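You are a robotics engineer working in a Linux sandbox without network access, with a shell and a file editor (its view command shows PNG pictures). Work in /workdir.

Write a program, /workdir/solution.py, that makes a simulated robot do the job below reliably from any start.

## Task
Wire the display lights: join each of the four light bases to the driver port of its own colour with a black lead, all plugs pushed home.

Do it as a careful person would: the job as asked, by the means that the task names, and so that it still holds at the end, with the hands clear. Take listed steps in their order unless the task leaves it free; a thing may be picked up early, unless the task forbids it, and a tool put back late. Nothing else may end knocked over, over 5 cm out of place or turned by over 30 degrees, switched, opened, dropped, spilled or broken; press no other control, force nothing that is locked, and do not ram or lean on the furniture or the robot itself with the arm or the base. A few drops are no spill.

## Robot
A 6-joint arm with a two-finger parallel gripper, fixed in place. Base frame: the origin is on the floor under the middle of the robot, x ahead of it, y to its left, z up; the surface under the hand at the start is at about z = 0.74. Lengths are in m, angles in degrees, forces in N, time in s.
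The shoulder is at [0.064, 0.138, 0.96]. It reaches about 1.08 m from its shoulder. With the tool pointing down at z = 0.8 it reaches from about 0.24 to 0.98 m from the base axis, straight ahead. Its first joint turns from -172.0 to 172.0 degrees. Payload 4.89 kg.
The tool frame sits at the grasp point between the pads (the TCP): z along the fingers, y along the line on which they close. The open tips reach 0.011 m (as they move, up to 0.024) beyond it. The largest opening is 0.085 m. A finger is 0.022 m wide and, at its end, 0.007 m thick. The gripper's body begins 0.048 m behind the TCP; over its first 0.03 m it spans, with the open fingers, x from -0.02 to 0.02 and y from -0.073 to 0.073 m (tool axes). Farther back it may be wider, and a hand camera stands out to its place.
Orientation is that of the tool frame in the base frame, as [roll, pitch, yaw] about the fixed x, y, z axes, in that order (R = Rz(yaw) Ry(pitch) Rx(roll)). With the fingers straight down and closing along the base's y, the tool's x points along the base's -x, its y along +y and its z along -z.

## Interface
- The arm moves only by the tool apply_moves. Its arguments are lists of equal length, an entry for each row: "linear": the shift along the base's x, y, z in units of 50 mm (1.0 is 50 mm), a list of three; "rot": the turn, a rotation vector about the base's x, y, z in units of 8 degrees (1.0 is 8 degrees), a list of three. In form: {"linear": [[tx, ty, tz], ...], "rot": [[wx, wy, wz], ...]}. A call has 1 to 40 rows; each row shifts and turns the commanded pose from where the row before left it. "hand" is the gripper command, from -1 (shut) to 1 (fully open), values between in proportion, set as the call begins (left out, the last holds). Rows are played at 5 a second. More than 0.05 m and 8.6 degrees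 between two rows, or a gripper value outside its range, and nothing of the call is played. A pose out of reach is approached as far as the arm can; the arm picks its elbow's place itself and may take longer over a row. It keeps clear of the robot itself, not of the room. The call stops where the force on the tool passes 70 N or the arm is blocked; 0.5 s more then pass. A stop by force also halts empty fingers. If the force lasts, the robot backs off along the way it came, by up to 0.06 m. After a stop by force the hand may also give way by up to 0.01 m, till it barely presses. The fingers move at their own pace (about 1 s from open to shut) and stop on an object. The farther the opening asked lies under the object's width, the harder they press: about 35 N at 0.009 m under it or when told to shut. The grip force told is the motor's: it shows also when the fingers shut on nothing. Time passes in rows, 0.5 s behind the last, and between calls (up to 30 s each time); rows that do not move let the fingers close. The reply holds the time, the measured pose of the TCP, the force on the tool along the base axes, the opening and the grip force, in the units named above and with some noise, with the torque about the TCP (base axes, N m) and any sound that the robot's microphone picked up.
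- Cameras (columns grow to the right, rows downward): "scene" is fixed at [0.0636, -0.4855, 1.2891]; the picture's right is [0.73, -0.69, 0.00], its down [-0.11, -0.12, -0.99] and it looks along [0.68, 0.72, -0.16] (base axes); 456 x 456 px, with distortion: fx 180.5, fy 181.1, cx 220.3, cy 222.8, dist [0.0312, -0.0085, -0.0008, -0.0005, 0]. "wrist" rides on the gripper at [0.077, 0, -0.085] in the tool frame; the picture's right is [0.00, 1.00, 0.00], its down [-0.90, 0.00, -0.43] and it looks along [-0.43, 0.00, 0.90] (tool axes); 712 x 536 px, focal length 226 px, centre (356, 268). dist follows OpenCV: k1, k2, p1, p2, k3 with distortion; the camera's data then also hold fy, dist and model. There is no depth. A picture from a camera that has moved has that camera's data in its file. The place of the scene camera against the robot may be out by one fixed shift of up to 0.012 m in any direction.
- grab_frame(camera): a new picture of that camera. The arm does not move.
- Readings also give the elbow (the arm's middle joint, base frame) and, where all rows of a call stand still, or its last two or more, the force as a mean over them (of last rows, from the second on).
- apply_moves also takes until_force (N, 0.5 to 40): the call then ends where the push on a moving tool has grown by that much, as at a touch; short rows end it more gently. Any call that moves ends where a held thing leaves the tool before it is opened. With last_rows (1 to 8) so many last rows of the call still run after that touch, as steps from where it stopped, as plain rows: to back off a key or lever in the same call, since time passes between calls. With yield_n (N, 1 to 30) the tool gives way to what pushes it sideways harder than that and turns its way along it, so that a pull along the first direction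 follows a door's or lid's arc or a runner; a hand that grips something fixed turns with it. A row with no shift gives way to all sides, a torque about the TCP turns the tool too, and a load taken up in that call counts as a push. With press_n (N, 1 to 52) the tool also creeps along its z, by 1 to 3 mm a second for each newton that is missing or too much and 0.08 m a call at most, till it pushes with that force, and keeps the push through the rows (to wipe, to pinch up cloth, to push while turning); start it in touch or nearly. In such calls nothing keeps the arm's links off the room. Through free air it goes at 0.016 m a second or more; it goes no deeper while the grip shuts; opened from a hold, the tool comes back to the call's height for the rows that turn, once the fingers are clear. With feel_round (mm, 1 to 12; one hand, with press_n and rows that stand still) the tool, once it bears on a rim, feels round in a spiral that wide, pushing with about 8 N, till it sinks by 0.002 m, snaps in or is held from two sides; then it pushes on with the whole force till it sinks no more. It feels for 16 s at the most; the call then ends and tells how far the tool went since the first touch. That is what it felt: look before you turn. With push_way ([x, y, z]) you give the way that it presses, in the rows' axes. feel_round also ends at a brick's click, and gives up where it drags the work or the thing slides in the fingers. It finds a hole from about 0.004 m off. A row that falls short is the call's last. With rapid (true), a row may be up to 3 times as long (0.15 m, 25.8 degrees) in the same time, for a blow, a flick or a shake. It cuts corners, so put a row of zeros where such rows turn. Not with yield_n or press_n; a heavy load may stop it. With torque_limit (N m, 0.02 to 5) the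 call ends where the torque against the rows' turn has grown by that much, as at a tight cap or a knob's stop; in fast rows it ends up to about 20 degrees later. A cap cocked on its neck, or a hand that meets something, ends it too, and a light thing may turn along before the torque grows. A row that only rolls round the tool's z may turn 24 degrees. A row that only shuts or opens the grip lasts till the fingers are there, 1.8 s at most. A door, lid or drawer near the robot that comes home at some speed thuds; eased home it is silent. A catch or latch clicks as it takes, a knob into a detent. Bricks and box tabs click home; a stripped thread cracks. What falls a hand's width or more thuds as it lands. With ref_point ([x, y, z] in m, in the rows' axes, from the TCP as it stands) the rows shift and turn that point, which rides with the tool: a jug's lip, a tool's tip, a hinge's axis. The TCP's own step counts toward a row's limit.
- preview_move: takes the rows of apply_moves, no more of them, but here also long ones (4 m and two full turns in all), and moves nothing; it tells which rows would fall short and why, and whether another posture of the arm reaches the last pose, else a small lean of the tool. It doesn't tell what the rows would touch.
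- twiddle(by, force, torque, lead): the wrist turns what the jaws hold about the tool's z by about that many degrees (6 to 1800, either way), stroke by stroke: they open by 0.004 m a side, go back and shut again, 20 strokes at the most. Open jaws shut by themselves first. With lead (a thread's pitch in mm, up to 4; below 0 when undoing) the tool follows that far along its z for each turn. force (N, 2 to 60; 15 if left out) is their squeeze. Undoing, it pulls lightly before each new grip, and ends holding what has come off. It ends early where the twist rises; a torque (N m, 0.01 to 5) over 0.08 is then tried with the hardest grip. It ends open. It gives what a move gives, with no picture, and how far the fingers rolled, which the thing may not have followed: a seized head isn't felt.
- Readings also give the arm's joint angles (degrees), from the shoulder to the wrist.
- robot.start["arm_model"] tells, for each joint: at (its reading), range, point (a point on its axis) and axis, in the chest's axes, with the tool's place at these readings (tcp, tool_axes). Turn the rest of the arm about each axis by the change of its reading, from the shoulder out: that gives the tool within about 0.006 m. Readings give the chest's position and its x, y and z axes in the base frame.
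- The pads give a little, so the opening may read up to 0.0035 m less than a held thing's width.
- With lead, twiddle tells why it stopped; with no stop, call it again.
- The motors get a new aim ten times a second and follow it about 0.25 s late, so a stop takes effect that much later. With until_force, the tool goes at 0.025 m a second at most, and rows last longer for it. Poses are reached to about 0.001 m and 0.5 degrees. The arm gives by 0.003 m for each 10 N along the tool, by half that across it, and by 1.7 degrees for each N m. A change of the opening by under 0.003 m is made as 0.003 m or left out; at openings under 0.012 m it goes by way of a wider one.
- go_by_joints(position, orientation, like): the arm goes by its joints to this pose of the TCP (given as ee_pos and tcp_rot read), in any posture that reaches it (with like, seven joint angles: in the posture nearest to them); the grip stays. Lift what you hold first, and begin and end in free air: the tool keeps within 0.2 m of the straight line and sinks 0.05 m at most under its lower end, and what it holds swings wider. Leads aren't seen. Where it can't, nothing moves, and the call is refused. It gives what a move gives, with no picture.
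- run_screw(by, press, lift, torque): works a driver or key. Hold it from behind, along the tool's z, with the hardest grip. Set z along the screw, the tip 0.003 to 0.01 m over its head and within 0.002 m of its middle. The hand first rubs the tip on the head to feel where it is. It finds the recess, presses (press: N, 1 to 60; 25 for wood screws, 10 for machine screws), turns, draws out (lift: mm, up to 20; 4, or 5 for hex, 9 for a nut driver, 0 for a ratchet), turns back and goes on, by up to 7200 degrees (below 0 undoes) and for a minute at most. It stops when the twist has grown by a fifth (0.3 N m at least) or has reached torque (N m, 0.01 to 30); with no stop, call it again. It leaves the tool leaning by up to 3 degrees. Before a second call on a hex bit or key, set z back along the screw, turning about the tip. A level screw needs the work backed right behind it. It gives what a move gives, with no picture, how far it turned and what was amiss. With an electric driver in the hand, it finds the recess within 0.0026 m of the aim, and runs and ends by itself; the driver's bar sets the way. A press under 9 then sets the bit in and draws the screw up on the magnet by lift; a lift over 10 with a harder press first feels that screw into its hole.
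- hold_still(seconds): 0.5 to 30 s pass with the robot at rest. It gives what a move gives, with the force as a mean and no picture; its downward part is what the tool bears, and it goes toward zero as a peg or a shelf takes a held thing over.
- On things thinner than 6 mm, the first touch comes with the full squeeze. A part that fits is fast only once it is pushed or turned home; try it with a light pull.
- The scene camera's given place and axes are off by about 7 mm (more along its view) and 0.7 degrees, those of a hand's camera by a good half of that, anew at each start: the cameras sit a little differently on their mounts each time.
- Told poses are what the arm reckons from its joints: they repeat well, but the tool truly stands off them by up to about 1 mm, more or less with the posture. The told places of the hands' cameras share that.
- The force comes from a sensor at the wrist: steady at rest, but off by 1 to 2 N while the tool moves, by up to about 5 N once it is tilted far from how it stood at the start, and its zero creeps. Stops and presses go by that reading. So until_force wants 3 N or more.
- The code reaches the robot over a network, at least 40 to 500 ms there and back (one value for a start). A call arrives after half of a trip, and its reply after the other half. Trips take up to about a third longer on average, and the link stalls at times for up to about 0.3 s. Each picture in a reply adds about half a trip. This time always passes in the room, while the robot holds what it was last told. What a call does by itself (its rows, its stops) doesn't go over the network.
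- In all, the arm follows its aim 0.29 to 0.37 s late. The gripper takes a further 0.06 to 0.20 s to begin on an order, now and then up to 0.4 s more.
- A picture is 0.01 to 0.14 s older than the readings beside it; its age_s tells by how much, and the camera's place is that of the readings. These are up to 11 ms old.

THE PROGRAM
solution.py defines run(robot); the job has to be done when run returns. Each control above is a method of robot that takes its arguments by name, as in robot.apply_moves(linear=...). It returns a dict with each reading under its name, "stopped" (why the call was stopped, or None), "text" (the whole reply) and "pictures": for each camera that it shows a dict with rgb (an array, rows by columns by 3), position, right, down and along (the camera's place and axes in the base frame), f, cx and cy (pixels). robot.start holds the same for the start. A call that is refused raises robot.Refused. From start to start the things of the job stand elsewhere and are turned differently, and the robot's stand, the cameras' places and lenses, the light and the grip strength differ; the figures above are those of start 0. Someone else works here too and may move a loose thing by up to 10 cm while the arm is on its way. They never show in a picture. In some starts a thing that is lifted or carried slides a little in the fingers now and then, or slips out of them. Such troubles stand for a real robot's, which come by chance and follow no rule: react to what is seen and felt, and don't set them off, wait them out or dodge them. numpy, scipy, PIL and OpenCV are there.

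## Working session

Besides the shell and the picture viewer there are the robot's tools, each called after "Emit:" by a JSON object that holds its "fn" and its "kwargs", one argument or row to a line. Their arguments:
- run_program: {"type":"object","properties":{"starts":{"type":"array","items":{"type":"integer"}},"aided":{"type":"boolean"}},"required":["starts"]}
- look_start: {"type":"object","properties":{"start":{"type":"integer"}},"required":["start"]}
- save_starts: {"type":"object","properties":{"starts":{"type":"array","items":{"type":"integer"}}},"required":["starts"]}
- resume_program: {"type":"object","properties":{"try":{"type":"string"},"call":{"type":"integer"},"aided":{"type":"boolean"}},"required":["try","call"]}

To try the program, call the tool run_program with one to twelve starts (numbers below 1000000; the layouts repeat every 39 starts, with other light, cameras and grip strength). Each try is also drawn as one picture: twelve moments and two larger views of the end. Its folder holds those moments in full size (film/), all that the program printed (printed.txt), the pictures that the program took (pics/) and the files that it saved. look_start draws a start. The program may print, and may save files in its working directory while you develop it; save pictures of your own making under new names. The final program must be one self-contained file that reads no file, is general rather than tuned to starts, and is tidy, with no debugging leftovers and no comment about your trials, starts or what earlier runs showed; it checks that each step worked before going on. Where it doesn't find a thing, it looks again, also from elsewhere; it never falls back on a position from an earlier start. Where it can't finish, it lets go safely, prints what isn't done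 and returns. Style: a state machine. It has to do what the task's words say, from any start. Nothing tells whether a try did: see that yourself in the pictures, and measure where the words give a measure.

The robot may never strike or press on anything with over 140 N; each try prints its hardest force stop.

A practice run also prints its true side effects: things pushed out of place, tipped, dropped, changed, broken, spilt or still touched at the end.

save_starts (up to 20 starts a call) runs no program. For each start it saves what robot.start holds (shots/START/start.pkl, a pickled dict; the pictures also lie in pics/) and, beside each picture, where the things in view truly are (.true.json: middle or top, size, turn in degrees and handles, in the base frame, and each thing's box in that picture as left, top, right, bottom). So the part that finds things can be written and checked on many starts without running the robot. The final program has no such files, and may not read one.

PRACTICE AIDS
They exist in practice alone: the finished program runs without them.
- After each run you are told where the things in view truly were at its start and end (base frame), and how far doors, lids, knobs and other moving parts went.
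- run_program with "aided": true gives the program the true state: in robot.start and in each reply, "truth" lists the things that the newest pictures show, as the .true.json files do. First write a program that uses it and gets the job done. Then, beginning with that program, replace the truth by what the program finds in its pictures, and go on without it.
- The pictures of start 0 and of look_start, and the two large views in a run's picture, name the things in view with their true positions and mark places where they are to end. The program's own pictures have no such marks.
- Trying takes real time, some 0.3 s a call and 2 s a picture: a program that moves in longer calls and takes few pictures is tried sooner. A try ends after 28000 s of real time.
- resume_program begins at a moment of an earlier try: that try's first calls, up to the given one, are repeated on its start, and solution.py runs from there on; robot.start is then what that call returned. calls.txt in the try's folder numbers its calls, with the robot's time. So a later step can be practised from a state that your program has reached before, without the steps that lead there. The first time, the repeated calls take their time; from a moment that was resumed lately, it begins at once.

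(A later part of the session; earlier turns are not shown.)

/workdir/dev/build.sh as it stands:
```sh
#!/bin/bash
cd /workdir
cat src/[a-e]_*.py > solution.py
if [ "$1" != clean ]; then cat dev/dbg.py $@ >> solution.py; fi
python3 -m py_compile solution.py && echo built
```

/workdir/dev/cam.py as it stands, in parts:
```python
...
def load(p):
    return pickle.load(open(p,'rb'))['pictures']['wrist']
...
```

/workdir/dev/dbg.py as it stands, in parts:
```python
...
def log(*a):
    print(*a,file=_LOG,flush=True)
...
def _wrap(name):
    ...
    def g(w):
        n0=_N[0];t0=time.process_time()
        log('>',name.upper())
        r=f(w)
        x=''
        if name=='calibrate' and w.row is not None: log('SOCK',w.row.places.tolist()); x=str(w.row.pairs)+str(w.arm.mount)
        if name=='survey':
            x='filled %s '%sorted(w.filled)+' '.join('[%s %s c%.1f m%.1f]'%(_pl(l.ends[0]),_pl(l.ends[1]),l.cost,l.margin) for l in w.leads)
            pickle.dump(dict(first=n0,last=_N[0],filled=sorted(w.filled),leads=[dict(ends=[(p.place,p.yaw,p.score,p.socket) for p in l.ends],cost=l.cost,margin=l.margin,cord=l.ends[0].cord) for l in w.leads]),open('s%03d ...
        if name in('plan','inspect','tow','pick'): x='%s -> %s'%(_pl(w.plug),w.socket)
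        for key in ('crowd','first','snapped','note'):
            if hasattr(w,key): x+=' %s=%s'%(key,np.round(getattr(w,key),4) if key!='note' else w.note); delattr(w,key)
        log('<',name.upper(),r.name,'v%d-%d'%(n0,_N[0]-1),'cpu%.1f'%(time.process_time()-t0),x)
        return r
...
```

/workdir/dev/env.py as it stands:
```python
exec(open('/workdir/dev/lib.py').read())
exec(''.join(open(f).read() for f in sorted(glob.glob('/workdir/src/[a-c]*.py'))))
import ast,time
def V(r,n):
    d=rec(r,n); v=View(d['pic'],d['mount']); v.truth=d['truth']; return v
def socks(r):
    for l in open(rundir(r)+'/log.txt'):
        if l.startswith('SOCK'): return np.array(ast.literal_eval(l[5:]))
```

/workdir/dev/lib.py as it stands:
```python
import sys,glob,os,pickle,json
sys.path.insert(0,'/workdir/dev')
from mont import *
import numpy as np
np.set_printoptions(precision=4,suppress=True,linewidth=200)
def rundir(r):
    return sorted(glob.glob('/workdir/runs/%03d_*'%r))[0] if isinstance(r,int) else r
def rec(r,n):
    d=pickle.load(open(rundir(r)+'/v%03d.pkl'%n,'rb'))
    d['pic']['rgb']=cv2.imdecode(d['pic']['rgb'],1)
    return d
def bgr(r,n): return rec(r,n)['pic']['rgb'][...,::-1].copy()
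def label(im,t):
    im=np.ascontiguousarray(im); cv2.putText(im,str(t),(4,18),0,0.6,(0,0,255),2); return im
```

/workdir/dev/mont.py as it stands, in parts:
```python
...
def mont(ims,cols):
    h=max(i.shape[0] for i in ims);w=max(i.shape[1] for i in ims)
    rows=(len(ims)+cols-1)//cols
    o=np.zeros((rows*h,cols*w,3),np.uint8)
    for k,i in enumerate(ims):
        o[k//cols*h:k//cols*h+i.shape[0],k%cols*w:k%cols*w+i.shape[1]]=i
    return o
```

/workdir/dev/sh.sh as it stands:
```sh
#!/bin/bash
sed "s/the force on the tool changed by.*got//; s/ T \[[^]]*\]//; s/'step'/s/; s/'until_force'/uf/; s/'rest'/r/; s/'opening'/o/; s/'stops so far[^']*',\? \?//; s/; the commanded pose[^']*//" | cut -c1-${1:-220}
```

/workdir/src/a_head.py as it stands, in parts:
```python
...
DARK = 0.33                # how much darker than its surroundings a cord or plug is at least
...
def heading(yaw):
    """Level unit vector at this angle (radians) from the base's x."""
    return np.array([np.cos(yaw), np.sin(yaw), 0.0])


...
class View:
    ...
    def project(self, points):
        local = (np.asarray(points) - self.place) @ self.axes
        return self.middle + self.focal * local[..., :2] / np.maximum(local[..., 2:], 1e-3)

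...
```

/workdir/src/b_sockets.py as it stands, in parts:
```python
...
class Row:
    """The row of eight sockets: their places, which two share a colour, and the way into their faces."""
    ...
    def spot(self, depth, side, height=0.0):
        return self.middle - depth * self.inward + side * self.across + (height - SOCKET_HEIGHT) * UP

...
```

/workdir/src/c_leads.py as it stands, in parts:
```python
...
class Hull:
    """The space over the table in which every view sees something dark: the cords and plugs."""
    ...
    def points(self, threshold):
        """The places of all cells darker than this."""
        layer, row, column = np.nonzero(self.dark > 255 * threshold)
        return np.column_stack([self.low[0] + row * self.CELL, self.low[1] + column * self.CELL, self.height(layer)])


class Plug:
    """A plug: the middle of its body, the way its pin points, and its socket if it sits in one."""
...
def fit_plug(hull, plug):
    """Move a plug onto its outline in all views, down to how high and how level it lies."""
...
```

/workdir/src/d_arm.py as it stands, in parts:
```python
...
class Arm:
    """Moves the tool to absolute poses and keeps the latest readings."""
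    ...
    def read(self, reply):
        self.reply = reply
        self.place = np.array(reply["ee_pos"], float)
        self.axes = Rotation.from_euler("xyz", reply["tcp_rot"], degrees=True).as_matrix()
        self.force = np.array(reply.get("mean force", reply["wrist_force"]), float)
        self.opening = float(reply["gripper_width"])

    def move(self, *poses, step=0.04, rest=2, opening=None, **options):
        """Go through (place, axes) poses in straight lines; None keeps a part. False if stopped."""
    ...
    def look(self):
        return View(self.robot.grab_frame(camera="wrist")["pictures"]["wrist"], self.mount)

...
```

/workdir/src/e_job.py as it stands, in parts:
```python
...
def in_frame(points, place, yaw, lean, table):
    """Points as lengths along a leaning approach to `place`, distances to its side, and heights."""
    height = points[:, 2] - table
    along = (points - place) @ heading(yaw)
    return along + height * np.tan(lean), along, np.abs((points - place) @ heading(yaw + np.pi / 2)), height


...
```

```bash
cd /workdir; sed -i "s/np.round(getattr(w,key),4) if key!='note' else w.note/round(float(getattr(w,key)),4) if key!='note' else w.note/" dev/dbg.py; dev/build.sh; grep "^<" runs/008_start27/log.txt | cut -c1-420; sed -n '/^> PICK/,$p' runs/008_start27/log.txt | dev/sh.sh 250
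```

```text
built
< FIND_SOCKETS CALIBRATE v0-0 cpu0.2 
< CALIBRATE SURVEY v1-6 cpu0.7 [(0, 2), (1, 4), (3, 6), (5, 7)][-0.0032  0.0008  0.0003  0.0032  0.0053  0.0055]
< SURVEY PLAN v7-12 cpu10.9 filled [] [(0.6729 -0.2011 0.7466 y14 p1 s0.46 kNone) (0.6436 -0.0816 0.7458 y12 p0 s0.42 kNone) c8.1 m10.2] [(0.6929 0.2260 0.7456 y-7 p0 s0.47 kNone) (0.7088 0.3490 0.7453 y-7 p0 s0.47 kNone) c11.3 m78.7] [(0.6554 0.0553 0.7455 y11 p0 s0.46 kNone) (0.6143 0.1724 0.7456 y14 p0 s0.43 kNone) c11.5 m3.3] [(0.6570 0.1229 0.7456 y-4 p0 s0.46 kNone) (0.6544 -0.0009 0.7456 y-1 p0 s0.44 kNone) c1
< PLAN INSPECT v13-12 cpu0.0 (0.6929 0.2260 0.7456 y-7 p0 s0.47 kNone) -> 5
< INSPECT PICK v13-16 cpu0.3 (0.6927 0.2261 0.7452 y-7 p0 s0.40 kNone) -> 5 crowd=1
< PICK CARRY v17-16 cpu0.0 (0.6927 0.2261 0.7452 y-7 p0 s0.40 kNone) -> 5
< CARRY INSERT v17-16 cpu0.0 
> PICK
  mv take t 67.4 goal [0.6492 0.2315 0.8594] {o: 0.02, r: 4} pos [0.6486 0.2304 0.8596] [-179.9, 19.9, 173.0] F [ 0.74  0.67 -0.72] w 0.0208 0.0 []
  mv take t 72.2 goal [0.6811 0.2276 0.771 ] {s: 0.01, r: 0, uf: 6.0} pos [0.6807 0.2259 0.7714] [-179.9, 19.9, 173.0] F [ 0.4  0.6 -0.8] w 0.0208 0.0 []
  mv take t 75.7 goal [0.6845 0.2271 0.7617] {s: 0.0007, r: 0, uf: 4} pos [0.683  0.2264 0.7662] [-179.9, 19.8, 173.0] F [0.4 0.7 0.1] w 0.0208 0.7 ["stopped in row 13: "]
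  mv take t 77.5 goal [0.683  0.2264 0.7674] {} pos [0.6826 0.2263 0.7674] [-179.9, 19.9, 173.0] F [ 0.53  0.57 -0.56] w 0.0208 0.1 []
  mv grip t 79.9 goal None {r: 5, o: 0.0} pos [0.6826 0.2262 0.7675] [179.6, 20.1, 172.9] F [ 0.54  0.74 -0.7 ] w 0.0112 38.5 []
< PICK CARRY v17-16 cpu0.0 (0.6927 0.2261 0.7452 y-7 p0 s0.40 kNone) -> 5
> CARRY
  mv carry t 87.3 goal [0.7313 0.213  0.8007] {s: 0.008, uf: 6.0} pos [0.7305 0.213  0.8   ] [179.8, 20.0, 179.7] F [ 0.26  0.59 -1.01] w 0.0112 38.8 []
  mv carry t 89.0 goal [0.732  0.2131 0.8015] {} pos [0.7317 0.2134 0.8009] [179.8, 20.0, 179.7] F [ 0.27  0.77 -1.24] w 0.0112 38.7 []
< CARRY INSERT v17-16 cpu0.0 
> INSERT
  mv insert t 91.8 goal [0.752  0.2131 0.8015] {s: 0.001, r: 0, uf: 5} pos [0.738  0.2133 0.8008] [179.8, 20.0, 179.7] F [ 0.6  1.2 -0.8] w 0.0112 38.6 ["stopped in row 10: "]
  mv insert t 96.5 goal [0.7553 0.2133 0.8008] {s: 0.001, r: 0, uf: 30} pos [0.7473 0.2135 0.8014] [-179.9, 18.6, -179.9] F [-25.3   0.4   2.9] w 0.0112 38.9 ['heard: snap']
  mv insert t 98.2 goal [0.7463 0.2135 0.8014] {} pos [0.7469 0.2135 0.8009] [-179.9, 19.9, 179.9] F [-1.9   1.26 -1.59] w 0.0112 39.2 []
```

Emit:
{"fn": "run_program", "kwargs": {
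  "starts": [27,7],
  "aided": true
}}

```text
start 27: the program ran to its end; ended at 2979 s after 1159 calls; force stops 0; side effects: none; picture: runs/009_start27/film.png
truly, at the start (base frame, m): black lead middle [0.593, 0.302, 0.742]; lead plug middle [0.709, 0.349, 0.746], turned -97.0 degrees; lead plug middle [0.693, 0.226, 0.746], turned -97.0 degrees; black lead middle [0.529, 0.087, 0.742]; lead plug middle [0.615, 0.172, 0.746], turned -76.0 degrees; lead plug middle [0.656, 0.056, 0.746], turned -78.0 degrees; black lead middle [0.547, 0.067, 0.743]; lead plug middle [0.657, 0.123, 0.746], turned -94.0 degrees; lead plug middle [0.654, -0.001, 0.746], turned -92.0 degrees; black lead middle [0.553, -0.168, 0.742]; lead plug middle [0.644, -0.081, 0.746], turned -76.0 degrees; lead plug middle [0.674, -0.202, 0.746], turned -76.0 degrees
truly, at the end (base frame, m): black lead middle [0.66, 0.326, 0.757]; lead plug middle [0.755, 0.44, 0.779], turned -90.0 degrees; black lead middle [0.413, -0.127, 0.742]; lead plug middle [0.472, 0.016, 0.746], turned -39.0 degrees; lead plug middle [0.524, -0.148, 0.746], turned -52.0 degrees; black lead middle [0.583, 0.082, 0.75]; lead plug middle [0.751, 0.129, 0.777], turned 90.0 degrees; lead plug middle [0.498, 0.176, 0.746], turned 171.0 degrees; black lead middle [0.659, -0.027, 0.761]; lead plug middle [0.755, 0.086, 0.78], turned -87.0 degrees; lead plug middle [0.756, -0.14, 0.78], turned -91.0 degrees
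Not done: only 5 of the 8 plugs are home.

start 7: the program ran to its end; ended at 2622 s after 1104 calls; force stops 0; side effects: none; picture: runs/009_start7/film.png
truly, at the start (base frame, m): black lead middle [0.568, 0.337, 0.742]; lead plug middle [0.67, 0.41, 0.746], turned -84.0 degrees; lead plug middle [0.682, 0.286, 0.746], turned -84.0 degrees; black lead middle [0.646, 0.196, 0.742]; lead plug middle [0.769, 0.223, 0.746], turned -107.0 degrees; lead plug middle [0.733, 0.105, 0.746], turned -107.0 degrees; black lead middle [0.641, 0.093, 0.743]; lead plug middle [0.731, 0.165, 0.746], turned -81.0 degrees; lead plug middle [0.751, 0.043, 0.746], turned -81.0 degrees; black lead middle [0.533, -0.069, 0.742]; lead plug middle [0.615, 0.027, 0.746], turned -70.0 degrees; lead plug middle [0.657, -0.09, 0.746], turned -70.0 degrees
truly, at the end (base frame, m): black lead middle [0.71, 0.379, 0.759]; lead plug middle [0.805, 0.49, 0.779], turned -90.0 degrees; black lead middle [0.521, 0.353, 0.742]; lead plug middle [0.444, 0.205, 0.746], turned 173.0 degrees; black lead middle [0.621, 0.225, 0.752]; lead plug middle [0.444, 0.157, 0.746], turned 116.0 degrees; black lead middle [0.513, -0.089, 0.743]; lead plug middle [0.531, 0.048, 0.746], turned -28.0 degrees; lead plug middle [0.653, -0.084, 0.746], turned -70.0 degrees
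Not done: only 3 of the 8 plugs are home.
```

```bash
cd /workdir; grep "^<" runs/009_start27/log.txt | grep -v "SURVEY PLAN" | grep -v "^< PLAN INSPECT"| cut -c1-130 | head -60; echo; grep "^<" runs/009_start7/log.txt | grep -v "SURVEY PLAN" | grep -v "^< PLAN INSPECT"| cut -c1-130 | head -36
```

```text
< FIND_SOCKETS CALIBRATE v0-0 cpu0.2 
< CALIBRATE SURVEY v1-6 cpu0.7 [(0, 2), (1, 4), (3, 6), (5, 7)][-0.0032  0.0008  0.0003  0.0033  0.0054  0.0053]
< INSPECT PICK v13-16 cpu0.3 (0.6928 0.2261 0.7451 y-6 p-1 s0.42 kNone) -> 5 crowd=0.0
< PICK CARRY v17-16 cpu0.0 (0.6928 0.2261 0.7451 y-6 p-1 s0.42 kNone) -> 5
< CARRY INSERT v17-16 cpu0.0 
< INSERT RELEASE v17-16 cpu0.0  first=0.0078 snapped=1.0
< RELEASE SURVEY v17-16 cpu0.0 
< INSPECT PICK v23-26 cpu0.3 (0.7088 0.3495 0.7451 y-6 p0 s0.43 kNone) -> 7 crowd=3.0
< PICK CARRY v27-26 cpu0.0 (0.7088 0.3495 0.7451 y-6 p0 s0.43 kNone) -> 7
< CARRY INSERT v27-26 cpu0.0 
< INSERT RELEASE v27-26 cpu0.0  first=0.0084 snapped=1.0
< RELEASE SURVEY v27-26 cpu0.0 
< INSPECT PICK v33-36 cpu0.3 (0.6541 -0.0007 0.7454 y-1 p0 s0.41 kNone) -> 1 crowd=13.0
< PICK CARRY v37-36 cpu0.0 (0.6541 -0.0007 0.7454 y-1 p0 s0.41 kNone) -> 1
< CARRY INSERT v37-36 cpu0.0 
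< INSERT RELEASE v37-36 cpu0.0  first=0.008 snapped=1.0
< RELEASE SURVEY v37-36 cpu0.0 
< INSPECT TOW v43-46 cpu0.3 (0.6590 0.1243 0.7455 y11 p0 s0.42 kNone) -> 4 crowd=26.0
< TOW SURVEY v47-46 cpu0.1 (0.6590 0.1243 0.7455 y11 p0 s0.42 kNone) -> 4
< INSPECT TOW v53-56 cpu0.3 (0.6229 0.1591 0.7464 y47 p4 s0.16 kNone) -> 4 crowd=2103.0
< TOW SURVEY v57-56 cpu0.1 (0.6229 0.1591 0.7464 y47 p4 s0.16 kNone) -> 4
< INSPECT TOW v63-66 cpu0.3 (0.5629 0.1411 0.7446 y54 p-2 s0.25 kNone) -> 4 crowd=434.0
< TOW SURVEY v67-66 cpu0.1 (0.5629 0.1411 0.7446 y54 p-2 s0.25 kNone) -> 4
< INSPECT SURVEY v73-76 cpu0.4 (0.5054 0.1068 0.7445 y98 p-26 s0.23 kNone) -> 4
< INSPECT TOW v83-86 cpu0.4 (0.5125 0.1244 0.7462 y82 p0 s0.26 kNone) -> 4 crowd=538.0
< TOW SURVEY v87-86 cpu0.1 (0.5125 0.1244 0.7462 y82 p0 s0.26 kNone) -> 4
< INSPECT TOW v93-96 cpu0.4 (0.4973 0.0846 0.7457 y73 p2 s0.31 kNone) -> 4 crowd=337.0
< TOW SURVEY v97-96 cpu0.1 (0.4973 0.0846 0.7457 y73 p2 s0.31 kNone) -> 4
< INSPECT TOW v103-106 cpu0.4 (0.5044 0.1266 0.7455 y80 p14 s0.32 kNone) -> 4 crowd=904.0
< TOW SURVEY v107-106 cpu0.1 (0.5044 0.1266 0.7455 y80 p14 s0.32 kNone) -> 4
< INSPECT TOW v113-116 cpu0.4 (0.5105 0.0962 0.7460 y80 p10 s0.32 kNone) -> 4 crowd=600.0
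< TOW SURVEY v117-116 cpu0.1 (0.5105 0.0962 0.7460 y80 p10 s0.32 kNone) -> 4
< INSPECT TOW v123-126 cpu0.4 (0.5048 0.1021 0.7460 y76 p-5 s0.30 kNone) -> 4 crowd=238.0
< TOW SURVEY v127-126 cpu0.1 (0.5048 0.1021 0.7460 y76 p-5 s0.30 kNone) -> 4
< INSPECT TOW v133-136 cpu0.4 (0.5232 0.1571 0.7456 y70 p2 s0.37 kNone) -> 4 crowd=632.0
< TOW SURVEY v137-136 cpu0.1 (0.5232 0.1571 0.7456 y70 p2 s0.37 kNone) -> 4
< INSPECT TOW v143-146 cpu0.4 (0.5206 0.1379 0.7454 y64 p-1 s0.27 kNone) -> 4 crowd=317.0
< TOW SURVEY v147-146 cpu0.1 (0.5206 0.1379 0.7454 y64 p-1 s0.27 kNone) -> 4
< INSPECT TOW v153-156 cpu0.5 (0.5218 0.1322 0.7476 y75 p-6 s0.29 kNone) -> 4 crowd=483.0
< TOW SURVEY v157-156 cpu0.2 (0.5218 0.1322 0.7476 y75 p-6 s0.29 kNone) -> 4
< INSPECT TOW v163-166 cpu0.5 (0.6549 0.0553 0.7455 y11 p0 s0.43 kNone) -> 3 crowd=30.0
< TOW SURVEY v167-166 cpu0.2 (0.6549 0.0553 0.7455 y11 p0 s0.43 kNone) -> 3
< INSPECT TOW v173-176 cpu0.5 (0.6297 0.1008 0.7456 y21 p0 s0.41 kNone) -> 3 crowd=59.0
< TOW SURVEY v177-176 cpu0.2 (0.6297 0.1008 0.7456 y21 p0 s0.41 kNone) -> 3
< INSPECT TOW v183-186 cpu0.3 (0.6736 -0.2017 0.7458 y12 p-1 s0.43 kNone) -> 0 crowd=27.0
< TOW SURVEY v187-186 cpu0.1 (0.6736 -0.2017 0.7458 y12 p-1 s0.43 kNone) -> 0
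< INSPECT PICK v193-196 cpu0.3 (0.5899 -0.1332 0.7458 y16 p1 s0.38 kNone) -> 0 crowd=24.0
< PICK CARRY v197-196 cpu0.0 (0.5899 -0.1332 0.7458 y16 p1 s0.38 kNone) -> 0
< CARRY INSERT v197-196 cpu0.0 
< INSERT RELEASE v197-196 cpu0.0  first=0.0082 snapped=1.0
< RELEASE SURVEY v197-196 cpu0.0 
< INSPECT PICK v203-206 cpu0.3 (0.6405 -0.0794 0.7456 y-16 p0 s0.44 kNone) -> 2 crowd=2.0
< PICK CARRY v207-206 cpu0.0 (0.6405 -0.0794 0.7456 y-16 p0 s0.44 kNone) -> 2
< CARRY INSERT v207-206 cpu0.0 
< INSERT RELEASE v207-206 cpu0.0  first=0.0082 snapped=1.0
< RELEASE SURVEY v207-206 cpu0.0 
< INSPECT TOW v213-216 cpu0.3 (0.5856 0.1291 0.7454 y35 p0 s0.35 kNone) -> 3 crowd=33.0
< TOW SURVEY v217-216 cpu0.1 (0.5856 0.1291 0.7454 y35 p0 s0.35 kNone) -> 3
< INSPECT TOW v223-226 cpu0.3 (0.5939 0.0808 0.7456 y38 p0 s0.36 kNone) -> 3 crowd=38.0
< TOW SURVEY v227-226 cpu0.1 (0.5939 0.0808 0.7456 y38 p0 s0.36 kNone) -> 3

< FIND_SOCKETS CALIBRATE v0-0 cpu0.2 
< CALIBRATE SURVEY v1-6 cpu0.8 [(0, 2), (1, 4), (3, 6), (5, 7)][-0.0031  0.0006 -0.0085  0.0008 -0.0031  0.0019]
< INSPECT PICK v13-16 cpu0.3 (0.6831 0.2863 0.7459 y5 p0 s0.46 kNone) -> 5 crowd=2.0
< PICK CARRY v17-16 cpu0.0 (0.6831 0.2863 0.7459 y5 p0 s0.46 kNone) -> 5
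< CARRY INSERT v17-16 cpu0.0 
< INSERT RELEASE v17-16 cpu0.0  first=0.0079 snapped=1.0
< RELEASE SURVEY v17-16 cpu0.0 
< INSPECT PICK v23-26 cpu0.3 (0.6738 0.4120 0.7460 y25 p0 s0.42 kNone) -> 7 crowd=16.0
< PICK CARRY v27-26 cpu0.0 (0.6738 0.4120 0.7460 y25 p0 s0.42 kNone) -> 7
< CARRY INSERT v27-26 cpu0.0 
< INSERT PUT_BACK v27-26 cpu0.0  first=0.0086
< PUT_BACK SURVEY v27-26 cpu0.0 
< INSPECT PICK v33-36 cpu0.3 (0.6735 0.4136 0.7461 y29 p-1 s0.42 kNone) -> 7 crowd=20.0
< PICK CARRY v37-36 cpu0.0 (0.6735 0.4136 0.7461 y29 p-1 s0.42 kNone) -> 7
< CARRY INSERT v37-36 cpu0.0 
< INSERT PUT_BACK v37-36 cpu0.0  first=0.0089
< PUT_BACK SURVEY v37-36 cpu0.0 
< INSPECT PICK v43-46 cpu0.3 (0.6735 0.4146 0.7462 y32 p0 s0.42 kNone) -> 7 crowd=24.0
< PICK CARRY v47-46 cpu0.0 (0.6735 0.4146 0.7462 y32 p0 s0.42 kNone) -> 7
< CARRY INSERT v47-46 cpu0.0 
< INSERT PUT_BACK v47-46 cpu0.0  first=0.0093
< PUT_BACK SURVEY v47-46 cpu0.0 
< INSPECT PICK v53-56 cpu0.3 (0.6744 0.4160 0.7461 y34 p0 s0.42 kNone) -> 7 crowd=15.0
< PICK CARRY v57-56 cpu0.0 (0.6744 0.4160 0.7461 y34 p0 s0.42 kNone) -> 7
< CARRY INSERT v57-56 cpu0.0 
< INSERT PUT_BACK v57-56 cpu0.0  first=0.0091
< PUT_BACK SURVEY v57-56 cpu0.0 
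< INSPECT PICK v63-66 cpu0.4 (0.6747 0.4160 0.7463 y35 p-1 s0.41 kNone) -> 7 crowd=13.0
< PICK CARRY v67-66 cpu0.0 (0.6747 0.4160 0.7463 y35 p-1 s0.41 kNone) -> 7
< CARRY INSERT v67-66 cpu0.0 
< INSERT PUT_BACK v67-66 cpu0.0  first=0.0093
< PUT_BACK SURVEY v67-66 cpu0.0 
< INSPECT PICK v73-76 cpu0.4 (0.6752 0.4165 0.7462 y36 p0 s0.42 kNone) -> 7 crowd=24.0
< PICK CARRY v77-76 cpu0.0 (0.6752 0.4165 0.7462 y36 p0 s0.42 kNone) -> 7
< CARRY INSERT v77-76 cpu0.0 
< INSERT PUT_BACK v77-76 cpu0.0  first=0.0094
```

```bash
cd /workdir; cat >> dev/env.py <<'E'
def rowof(r): return Row(socks(r),np.eye(4)[[0,1,0,2,1,3,2,3]])
def surveys(r): return sorted(int(os.path.basename(f)[1:4]) for f in glob.glob(rundir(r)+'/s[0-9]*.pkl'))
def srec(r,n): return pickle.load(open(rundir(r)+'/s%03d.pkl'%n,'rb'))
def shull(r,n):
    s=srec(r,n); row=rowof(r)
    vs=[V(r,k) for k in range(s['first'],s['last'])]
    c=np.array([row.spot(d,y) for d in (0,0.46) for y in (-0.55,0.55)])
    return Hull(vs,c.min(0),c.max(0),row.table),row,s
def drawhull(H,cords=(),plugs=()):
    top=cv2.cvtColor(H.dark.max(0),cv2.COLOR_GRAY2BGR)
    px=lambda q:np.int32((np.asarray(q)[...,:2]-H.low)[...,::-1]*1000)
    for l,c in zip(cords,[(0,0,255),(0,255,0),(255,100,0),(0,255,255)]): cv2.polylines(top,[px(l)],0,c,1)
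    for p,y in plugs: cv2.arrowedLine(top,px(p),px(p+0.03*heading(y)),(255,0,255),1,tipLength=0.3)
    return top
def drawsurvey(r,n):
    H,row,s=shull(r,n)
    return label(drawhull(H,[l['cord'] for l in s['leads']],[e[:2] for l in s['leads'] for e in l['ends']]),n)
E
python3 - <<'E'
exec(open('/workdir/dev/env.py').read())
r='runs/009_start27'
ims=[label(drawsurvey(r,n)[20:,300:800],n) for n in (37,47,57,67,77,87)]
cv2.imwrite('dev/v.png',mont(ims,3))
E
awk '/^> TOW/{c++} c==1||c==2' runs/009_start27/log.txt | grep -E "take|tow|grip|withdraw" | head -12 | dev/sh.sh 220
```

```text
  mv take t 315.4 goal [0.6021 0.11   0.863 ] {o: 0.014, r: 4} pos [0.5995 0.1104 0.8637] [-179.9, -0.4, -158.0] F [-0.06  0.61 -0.39] w 0.0143 0.1 []
  mv take t 320.3 goal [0.6021 0.11   0.769 ] {s: 0.01, r: 0, uf: 6.0} pos [0.6003 0.1101 0.7698] [-179.9, -0.4, -158.0] F [-0.1  0.3 -0.2] w 0.0143 0.0 []
  mv take t 323.5 goal [0.6021 0.11   0.759 ] {s: 0.0007, r: 0, uf: 4} pos [0.6    0.1103 0.7642] [-179.9, -0.4, -158.0] F [-0.5  0.2  0.2] w 0.0143 0.1 ["stopped in row 12: "]
  mv take t 325.1 goal [0.6    0.1103 0.7654] {} pos [0.5998 0.1103 0.7653] [179.9, 0.0, -158.0] F [-0.3   0.17 -0.09] w 0.0143 0.0 []
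  mv grip t 327.6 goal None {r: 5, o: 0.0} pos [0.5998 0.1103 0.7653] [179.9, 0.0, -158.0] F [-0.25  0.12 -0.1 ] w 0.0028 38.7 []
  mv tow t 331.6 goal [0.5617 0.1424 0.7774] {s: 0.01, uf: 6.0} pos [0.5614 0.1427 0.7775] [179.9, 0.0, -158.0] F [ 0.14  0.02 -0.53] w 0.0028 38.6 []
  mv tow t 333.7 goal [0.5614 0.1427 0.7674] {s: 0.005, uf: 6.0} pos [0.5611 0.1431 0.7678] [179.9, 0.0, -158.0] F [-0.19  0.56 -0.21] w 0.0028 39.1 []
  mv grip t 336.2 goal None {r: 5, o: 0.014} pos [0.5611 0.1431 0.7679] [179.9, 0.0, -158.0] F [-0.27  0.53 -0.13] w 0.0136 0.0 []
  mv withdraw t 341.5 goal [0.5611 0.1431 0.8648] {s: 0.01, uf: 6.0} pos [0.5609 0.143  0.8644] [179.9, 0.0, -158.0] F [ 0.03  0.43 -0.8 ] w 0.0136 0.2 []
  mv take t 385.9 goal [0.5907 0.1257 0.863 ] {o: 0.014, r: 4} pos [0.5908 0.1264 0.863 ] [-180.0, 0.2, -135.6] F [ 0.08  0.68 -0.68] w 0.0136 0.1 []
  mv take t 390.8 goal [0.5907 0.1257 0.769 ] {s: 0.01, r: 0, uf: 6.0} pos [0.5906 0.1262 0.7687] [-180.0, 0.2, -135.7] F [ 0.3  0.5 -0.3] w 0.0136 0.1 []
  mv take t 393.9 goal [0.5907 0.1257 0.759 ] {s: 0.0007, r: 0, uf: 4} pos [0.5908 0.1263 0.7641] [-180.0, 0.1, -135.7] F [ 0.2  0.5 -0.1] w 0.0136 0.0 ["stopped in row 11: "]
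```

View /workdir/dev/v.png

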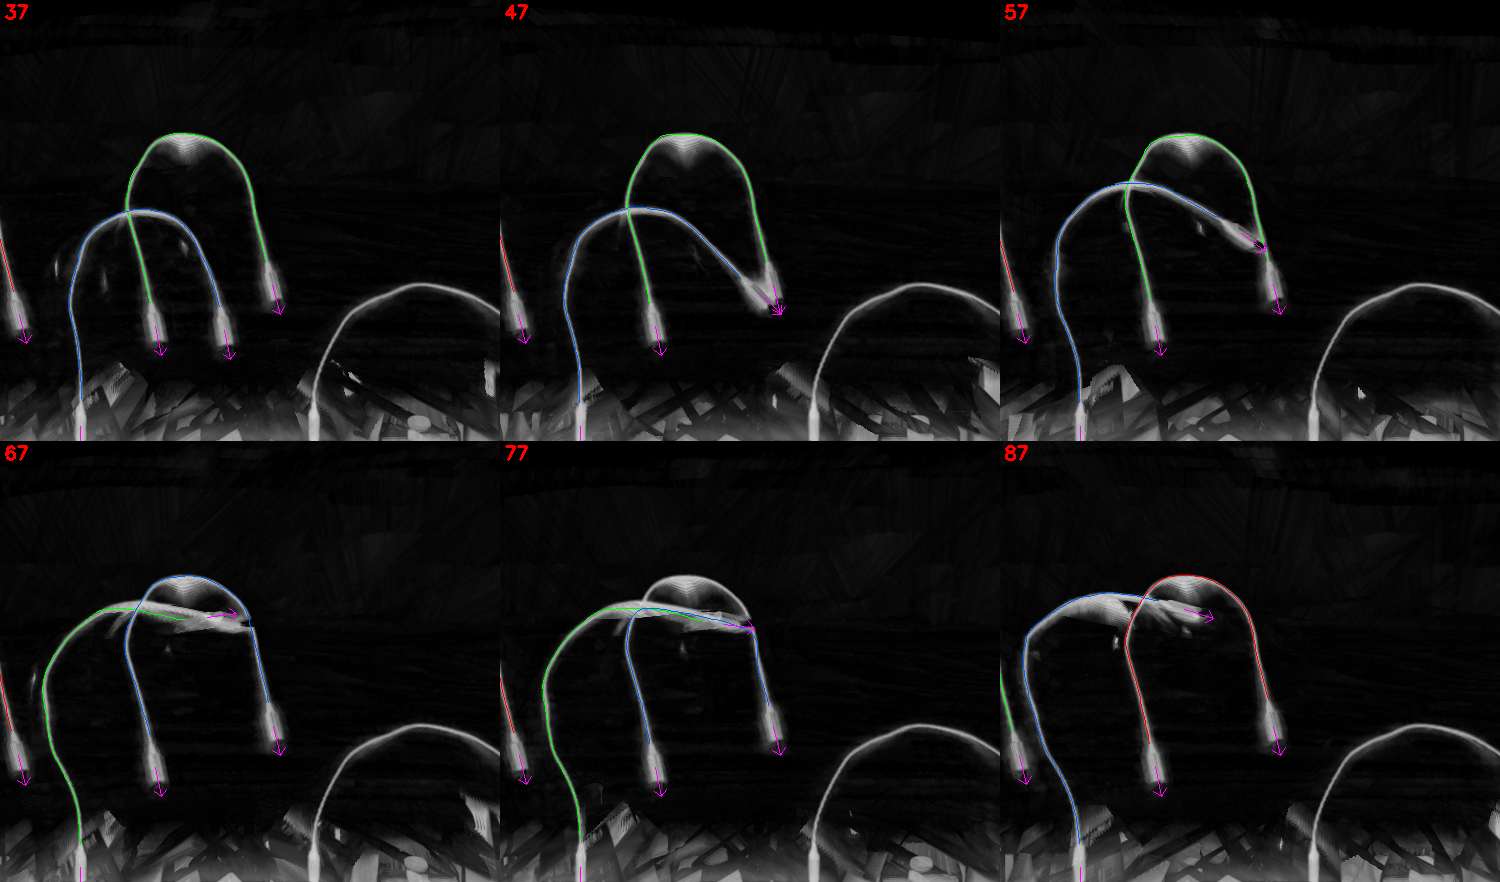

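```bash
cd /workdir; for r in runs/007_* runs/009_*; do echo $r; grep -E "until_force': (35|30)" $r/log.txt | sed -E "s/.*F (\[[^]]*\]).* w ([0-9.]+) ([0-9.]+) \[(.{0,22}).*/\1 \3 \4/" | tr '\n' ';' | tr -s ' ' | cut -c1-420; echo; grep ^PUSH $r/log.txt | cut -d' ' -f2 | tr '\n' ' '; echo; done
python3 - <<'E'
exec(open('/workdir/dev/env.py').read())
exec(open('/workdir/src/e_job.py').read().split('# The job')[0])
import re
for r in ('runs/009_start27','runs/009_start7'):
  row=rowof(r);n=0
  for l in open(r+'/log.txt'):
    m=re.match(r'< INSPECT \w+ v(\d+)-(\d+) \S+ \((\S+) (\S+) (\S+) y(\S+) .*crowd=(\S+)',l)
    if m and 20<float(m[7])<100 and n<5:
        n+=1
        vs=[V(r,k) for k in range(int(m[1]),int(m[2])+1)]
        p=Plug([float(m[k]) for k in (3,4,5)],np.radians(float(m[6])))
        H=Hull(vs,p.place-0.08,p.place+0.08,row.table); p=fit_plug(H,p); P=H.points(DARK)
        sl,al,si,h=in_frame(P,p.place,p.yaw,0.35,row.table)
        k=(((sl>-0.018)&(sl<0.016)&(si<0.021))|((al>-0.02)&(al<0.03)&(si<0.013)&(h>0.009)))&~((si<0.0085)&(h<0.021))
        print(m[1],k.sum(),[np.round(1000*np.percentile(x[k],[0,50,100])).tolist() for x in (al,si,h)],np.round([v.place-p.place for v in vs],2).tolist() if n==1 else '')
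E
```

```text
runs/007_start11
[-24.7 -4.4 1.5] 39.2 'heard: snap'];[-24.9 -1.8 1.7] 39.9 'heard: snap'];[-26.3 -3.1 2.7] 39.8 'heard: snap'];[-28. -4.7 2.7] 39.8 'heard: snap'];[-19.6 -2.2 -2.1] 39.6 'heard: snap'];[-24.9 -6.5 2.6] 39.5 'heard: snap'];[-27.4 -7.4 0.6] 40.1 'heard: snap'];[-28.8 -6.1 3.6] 39.8 'heard: snap'];

2.2 2.4 1.4 1.4 3.7 2.0 1.4 0.8 
runs/007_start27
[-25.6 1.4 2.5] 38.8 'heard: snap'];[-22. 0.9 -0.2] 38.9 'heard: snap'];[-22.7 0.5 -1. ] 38.6 'heard: snap'];[-25.4 2. 2. ] 38.2 'heard: snap'];[-25.4 -7. 3.5] 39.1 'heard: snap'];[-23. -1.2 -1.3] 39.0 'heard: snap', 'stops ;[-25.5 0. 2.8] 38.8 'heard: snap', 'stops ;[-25.2 -3. 1.7] 38.7 'heard: snap', 'stops ;

3.1 3.2 3.4 2.6 2.2 2.6 3.1 2.0 
runs/007_start3
[-26.1 2.7 0.1] 32.7 'heard: snap'];[-27.7 0.9 3.5] 32.6 'heard: snap'];[-22.6 0.7 2.2] 32.7 'heard: snap'];[-25.4 1.9 3.3] 32.5 'heard: snap'];[-26.6 1.2 4.8] 32.7 'heard: snap'];[-27.5 -2.8 3.6] 33.3 'heard: snap'];[-11.7 -2.1 2.6] 27.2 'stops so far: 1, the ;[-23.7 -2.5 1.6] 32.8 'heard: snap', 'stops ;

1.8 2.3 3.4 3.2 0.6 1.6 5.7 2.3 
runs/007_start7
[-22.9 0.3 2. ] 26.0 'heard: snap'];[-21.1 -2.8 0.6] 26.0 'heard: snap'];[-20.7 -1.1 1.2] 26.3 'heard: snap'];[-21. -1.6 0.8] 26.0 'heard: snap'];[-0.8 0.3 1.5] 20.9 'stopped in row 14: th;[-18.4 0.9 18.7] 21.1 ];[-25. -2.6 2.4] 26.2 'heard: snap'];[-24.5 -6.2 2.5] 25.8 'heard: snap'];

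2.4 3.5 3.4 3.4 0.2 5.6 2.0 1.8 
runs/009_start27
[-26.4 1. 5. ] 38.7 'heard: snap'];[-24.8 -3.2 3.1] 39.0 'heard: snap'];[-24.1 3.8 5.2] 38.9 'heard: snap'];[-23.6 0.9 0. ] 39.1 'heard: snap'];[-25.4 1.4 4.9] 39.0 'heard: snap'];[-29. 0.8 -0.3] 38.8 ];


runs/009_start7
[-21.6 0.3 1.1] 26.3 'heard: snap'];[-25.6 -4.9 4.3] 25.1 'heard: snap'];[-27.7 -1.8 5.2] 25.7 'heard: snap'];


43 27 [[-12.0, 3.0, 14.0], [9.0, 9.0, 10.0], [2.0, 2.0, 2.0]] [[-0.04, -0.11, 0.2], [0.04, -0.0, 0.22], [-0.04, 0.11, 0.2], [-0.14, -0.03, 0.17]]
163 31 [[-9.0, 4.0, 14.0], [9.0, 9.0, 10.0], [2.0, 2.0, 4.0]] 
173 59 [[-13.0, 4.0, 14.0], [9.0, 9.0, 11.0], [2.0, 2.0, 6.0]] 
183 29 [[-10.0, 2.0, 14.0], [9.0, 9.0, 10.0], [2.0, 2.0, 2.0]] 
193 28 [[-6.0, 4.0, 15.0], [9.0, 9.0, 10.0], [2.0, 2.0, 4.0]] 
43 20 [[-10.0, 0.0, 10.0], [9.0, 9.0, 10.0], [2.0, 2.0, 2.0]] [[-0.04, -0.11, 0.21], [0.04, -0.0, 0.22], [-0.04, 0.11, 0.21], [-0.12, -0.08, 0.17]]
73 22 [[-12.0, 1.0, 13.0], [9.0, 9.0, 9.0], [2.0, 2.0, 2.0]] 
93 21 [[-15.0, -1.0, 12.0], [9.0, 9.0, 9.0], [2.0, 2.0, 2.0]] 
103 27 [[-11.0, 3.0, 15.0], [9.0, 9.0, 10.0], [2.0, 2.0, 2.0]] 
113 60 [[-12.0, 3.0, 15.0], [9.0, 9.0, 11.0], [2.0, 2.0, 6.0]] 
```

```bash
cd /workdir; for r in 009_start27 009_start7; do stat -c '%y %n' runs/$r/v000.pkl runs/$r/v037.pkl runs/$r/v300.pkl runs/$r/film.png | cut -c12-19,36-; done; ls runs/009_start27 | grep -v "^[vs][0-9]"; du -sh runs/009_start27 runs/009_start27/pics; grep "^<" runs/009_start27/log.txt | grep -B12 -A3 "snapped=0" | cut -c1-330 | tail -9
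```

```text
18:31:11 runs/009_start27/v000.pkl
18:36:09 runs/009_start27/v037.pkl
19:06:59 runs/009_start27/v300.pkl
00:00:00 runs/009_start27/film.png
18:31:11 runs/009_start7/v000.pkl
18:36:21 runs/009_start7/v037.pkl
19:09:09 runs/009_start7/v300.pkl
00:00:00 runs/009_start7/film.png
calls.txt
film
film.png
log.txt
pics
printed.txt
solution.py
390M	runs/009_start27
< SURVEY PLAN v277-282 cpu10.2 filled [0, 2, 5, 7] [(0.5731 0.1605 0.7457 y-15 p0 s0.40 kNone) (0.5441 0.0790 0.7455 y-2 p0 s0.35 kNone) c14.5 m75.5] [(0.4692 0.0139 0.7460 y51 p13 s0.29 kNone) (0.5225 -0.1489 0.7453 y40 p6 s0.20 kNone) c15.0 m61.2]
< PLAN INSPECT v283-282 cpu0.0 (0.5441 0.0790 0.7455 y-2 p0 s0.35 kNone) -> 3
< INSPECT PICK v283-286 cpu0.3 (0.5443 0.0790 0.7452 y-2 p0 s0.41 kNone) -> 3 crowd=12.0
< PICK CARRY v287-286 cpu0.0 (0.5443 0.0790 0.7452 y-2 p0 s0.41 kNone) -> 3
< CARRY INSERT v287-286 cpu0.0 
< INSERT RELEASE v287-286 cpu0.0  first=0.0079 snapped=0.0
< RELEASE SURVEY v287-286 cpu0.0 
< SURVEY PLAN v287-292 cpu7.7 filled [0, 2, 3, 5, 7] [(0.7553 0.1289 0.7798 y0 p0 s1.00 k3) (0.6099 0.2188 0.7453 y41 p0 s0.37 kNone) c21.3 m68.7] [(0.4698 0.0142 0.7466 y50 p15 s0.33 kNone) (0.5232 -0.1486 0.7452 y37 p1 s0.23 kNone) c30.4 m59.6]
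< PLAN INSPECT v293-292 cpu0.0 (0.6099 0.2188 0.7453 y41 p0 s0.37 kNone) -> 6
```

```bash
cd /workdir; n=$(grep -n "snapped=0" runs/009_start27/log.txt | head -1 | cut -d: -f1); sed -n "$((n-15)),$((n+3))p" runs/009_start27/log.txt | grep mv | sed 's/ T \[/ Tq[/' | dev/sh.sh 260; python3 - <<'E'
exec(open('/workdir/dev/env.py').read())
r='runs/009_start27'; print(socks(r)[3])
ims=[]
for n,c in ((283,(0.5443,0.079,0.746)),(284,(0.5443,0.079,0.746)),(286,(0.5443,0.079,0.746)),(288,(0.751,0.129,0.777)),(289,(0.751,0.129,0.777)),(290,(0.751,0.129,0.777))):
    v=V(r,n);u=v.project(np.array(c)).astype(int); im=cv2.copyMakeBorder(v.rgb[...,::-1].astype(np.uint8),60,60,60,60,0)[u[1]+10:u[1]+110,u[0]+10:u[0]+110]
    ims.append(label(cv2.resize(im,(300,300),interpolation=cv2.INTER_CUBIC),n))
    print([(t['centre'],t['yaw'],t['tilt']) for t in v.truth if t['name']=='lead plug' and np.linalg.norm(np.array(t['centre'])-c)<0.01])
cv2.imwrite('dev/v.png',mont(ims,3))
E
```

```text
  mv take t 2098.6 goal [0.5005 0.081  0.8593] {o: 0.02, r: 4} pos [0.5005 0.0825 0.8591] [-179.9, 19.8, 177.4] F [ 0.98  1.19 -1.89] Tq[-0.08, 0.12, -0.06] w 0.0201 0.0 []
  mv take t 2103.5 goal [0.5326 0.0795 0.771 ] {s: 0.01, r: 0, uf: 6.0} pos [0.5322 0.0816 0.771 ] [-179.9, 19.8, 177.4] F [ 0.5  0.5 -1.4] Tq[-0.02, 0.06, -0.03] w 0.0201 0.1 []
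  mv take t 2106.6 goal [0.536  0.0794 0.7616] {s: 0.0007, r: 0, uf: 4} pos [0.5346 0.082  0.7665] [-179.9, 19.8, 177.4] F [ 0.   0.4 -1.7] Tq[-0.02, 0.0, -0.02] w 0.0201 0.0 ["stopped in row 11: "]
  mv take t 2108.3 goal [0.5346 0.082  0.7677] {} pos [0.5348 0.0816 0.7671] [-180.0, 20.3, 177.4] F [ 0.16  0.44 -1.45] Tq[-0.03, 0.01, -0.04] w 0.0201 0.0 []
  mv grip t 2110.8 goal None {r: 5, o: 0.0} pos [0.5348 0.0816 0.7671] [-180.0, 20.3, 177.4] F [ 0.13  0.46 -1.44] Tq[-0.02, 0.02, -0.02] w 0.0115 39.2 []
  mv carry t 2125.1 goal [0.7318 0.1289 0.8001] {s: 0.008, uf: 6.0} pos [0.7319 0.1292 0.8   ] [179.7, 20.4, 179.7] F [ 0.07  0.64 -1.71] Tq[-0.04, 0.01, -0.03] w 0.0115 39.2 []
  mv carry t 2126.8 goal [0.7317 0.1286 0.8003] {} pos [0.7319 0.1292 0.8   ] [179.7, 20.4, 179.7] F [ 0.07  0.6  -1.72] Tq[-0.07, -0.01, -0.04] w 0.0115 38.6 []
  mv insert t 2129.4 goal [0.7517 0.1286 0.8003] {s: 0.001, r: 0, uf: 5} pos [0.7377 0.129  0.8003] [179.7, 20.4, 179.8] F [ 0.9  1.7 -1.6] Tq[-0.03, 0.05, -0.01] w 0.0115 38.8 ["stopped in row 9: "]
  mv insert t 2134.1 goal [0.7556 0.129  0.8003] {s: 0.001, r: 0, uf: 30} pos [0.7458 0.1297 0.7974] [-179.6, 18.2, -179.9] F [-29.    0.8  -0.3] Tq[-0.02, 0.69, -0.05] w 0.0115 38.8 []
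  mv insert t 2135.7 goal [0.7448 0.1297 0.7974] {} pos [0.7451 0.1295 0.7976] [-179.6, 20.0, -179.8] F [-0.77  0.08  0.13] Tq[-0.04, 0.07, -0.03] w 0.0115 38.9 []
  mv grip t 2138.0 goal None {r: 5, o: 0.022} pos [0.7449 0.1296 0.7966] [-179.6, 20.0, -179.8] F [ 0.23  0.5  -1.  ] Tq[-0.05, 0.01, -0.02] w 0.022 0.0 []
  mv withdraw t 2142.2 goal [0.7449 0.1296 0.8648] {s: 0.01, uf: 6.0} pos [0.7445 0.1295 0.8641] [-179.6, 20.0, -179.8] F [ 0.41  0.44 -1.59] Tq[0.0, 0.06, -0.04] w 0.022 0.1 []
[0.7693 0.1289 0.7798]
[([0.544, 0.079, 0.746], 87.0, 90)]
[([0.544, 0.079, 0.746], 87.0, 90)]
[([0.544, 0.079, 0.746], 87.0, 90)]
[([0.752, 0.129, 0.776], 90.0, 103)]
[([0.752, 0.129, 0.776], 90.0, 103)]
[([0.752, 0.129, 0.776], 90.0, 103)]
```

View /workdir/dev/v.png

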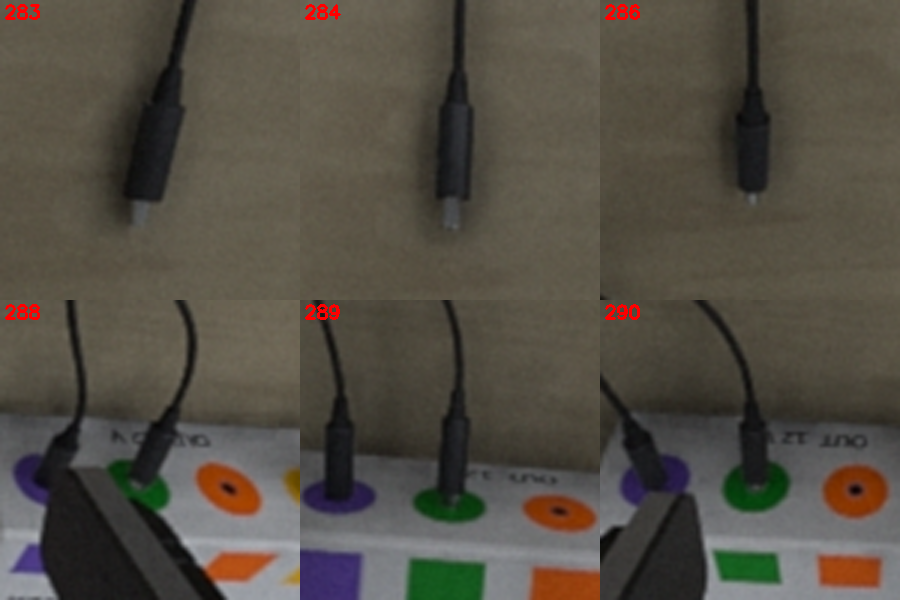

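```bash
cd /workdir; sed -n 38,48p runs/009_start27/calls.txt | cut -c1-150; grep -n "2126.8\|2129.4\|2125.1" runs/009_start27/calls.txt | cut -c1-120; sed -n 38,46p runs/009_start7/calls.txt | cut -c1-100
cat > dev/x1.py <<'E'

def bare(robot):
    arm=Arm.__new__(Arm); arm.robot=robot; arm.mount=np.zeros(6); arm.table=0.74; arm.read(robot.start); arm.aim,arm.aim_axes=arm.place,arm.axes
    return arm
def tp(arm):
    v=arm.look()
    T=[t for t in v.truth if t['name']=='lead plug']
    t=min(T,key=lambda t:np.linalg.norm(np.array(t['centre'])-arm.place)); return t['centre'],t['yaw'],t['tilt']
def run(robot):
    arm=bare(robot); p0=arm.place; f0=arm.force
    print(p0,tp(arm))
    for k in range(1,19):
        arm.move((arm.aim+[0.0012 if k>1 else 0.003,0,0],None),rest=1)
        print(k,np.round(1000*(arm.place-p0),1),np.round(arm.force-f0,1),arm.reply['tcp_rot'][1],'snap' in arm.reply['text'],tp(arm) if k%3==0 else '')
        if 'snap' in arm.reply['text']: break
E
dev/build.sh dev/x1.py
```

```text
38 78.6 s apply_moves
39 81.2 s apply_moves
40 88.4 s apply_moves
41 90.1 s apply_moves
42 93.0 s apply_moves
43 97.7 s apply_moves
44 99.5 s apply_moves
45 102.0 s apply_moves
46 106.1 s apply_moves
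47 108.8 s apply_moves
48 109.3 s grab_frame
830:830 2125.1 s apply_moves
831:831 2126.8 s apply_moves
832:832 2129.4 s apply_moves
38 60.8 s apply_moves
39 63.1 s apply_moves
40 72.6 s apply_moves
41 74.0 s apply_moves
42 76.4 s apply_moves
43 80.7 s apply_moves
44 82.1 s apply_moves
45 84.0 s apply_moves
46 87.8 s apply_moves
built
```

Emit:
{"fn": "resume_program", "kwargs": {
  "try": "009_start27",
  "call": 41,
  "aided": true
}}

```text
start 27: the program ran to its end; ended at 113 s after 18 calls; force stops 0; side effects: ld lead a b is still touched; picture: runs/010_start27/film.png
truly, at the start (base frame, m): black lead middle [0.593, 0.302, 0.742]; lead plug middle [0.709, 0.349, 0.746], turned -97.0 degrees; lead plug middle [0.693, 0.226, 0.746], turned -97.0 degrees; black lead middle [0.529, 0.087, 0.742]; lead plug middle [0.615, 0.172, 0.746], turned -76.0 degrees; lead plug middle [0.656, 0.056, 0.746], turned -78.0 degrees; black lead middle [0.547, 0.067, 0.743]; lead plug middle [0.657, 0.123, 0.746], turned -94.0 degrees; lead plug middle [0.654, -0.001, 0.746], turned -92.0 degrees; black lead middle [0.553, -0.168, 0.742]; lead plug middle [0.644, -0.081, 0.746], turned -76.0 degrees; lead plug middle [0.674, -0.202, 0.746], turned -76.0 degrees
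truly, at the end (base frame, m): black lead middle [0.627, 0.276, 0.75]; lead plug middle [0.709, 0.35, 0.746], turned -97.0 degrees; lead plug middle [0.755, 0.213, 0.779], turned -90.0 degrees; black lead middle [0.529, 0.087, 0.742]; lead plug middle [0.615, 0.172, 0.746], turned -76.0 degrees; lead plug middle [0.656, 0.056, 0.746], turned -78.0 degrees; black lead middle [0.547, 0.067, 0.743]; lead plug middle [0.657, 0.123, 0.746], turned -94.0 degrees; black lead middle [0.553, -0.168, 0.742]
[0.7308 0.2129 0.8005] ([0.742, 0.212, 0.778], -91.0, 90)
1 [3.  0.3 0.2] [ 0.4 -0.1  0.4] 20.3 False 
2 [ 4.3  0.4 -0.1] [ 0.4 -0.1  0.4] 20.3 False 
3 [ 5.2 -0.3  0. ] [-0.3  0.2  0.7] 20.3 False ([0.747, 0.212, 0.778], -90.0, 90)
4 [ 5.9  0.3 -0.2] [-2.3  0.5  0.7] 20.2 False 
5 [ 6.   0.4 -0.1] [-4.4 -0.4  1.6] 20.1 False 
6 [6.2 0.5 0. ] [-8.5 -1.1  2.3] 19.9 False ([0.747, 0.213, 0.779], -91.0, 90)
7 [6.3 0.5 0.1] [-10.3  -0.    2.9] 19.7 False 
8 [9.1 0.5 0.5] [-6.5  1.   2.9] 20.1 False 
9 [9.8 0.7 0.5] [-9.2 -0.   3.8] 20.0 False ([0.751, 0.213, 0.779], -90.0, 92)
10 [10.3  0.7  0.6] [-10.3  -0.3   2.7] 19.8 False 
11 [11.5  0.8  0.6] [-10.4   1.    2.1] 19.8 False 
12 [12.7  0.4  0.5] [-10.4   1.3   2.3] 19.8 False ([0.754, 0.213, 0.779], -90.0, 92)
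13 [13.6  0.5  0.6] [-10.    1.7   2.4] 19.8 True
```

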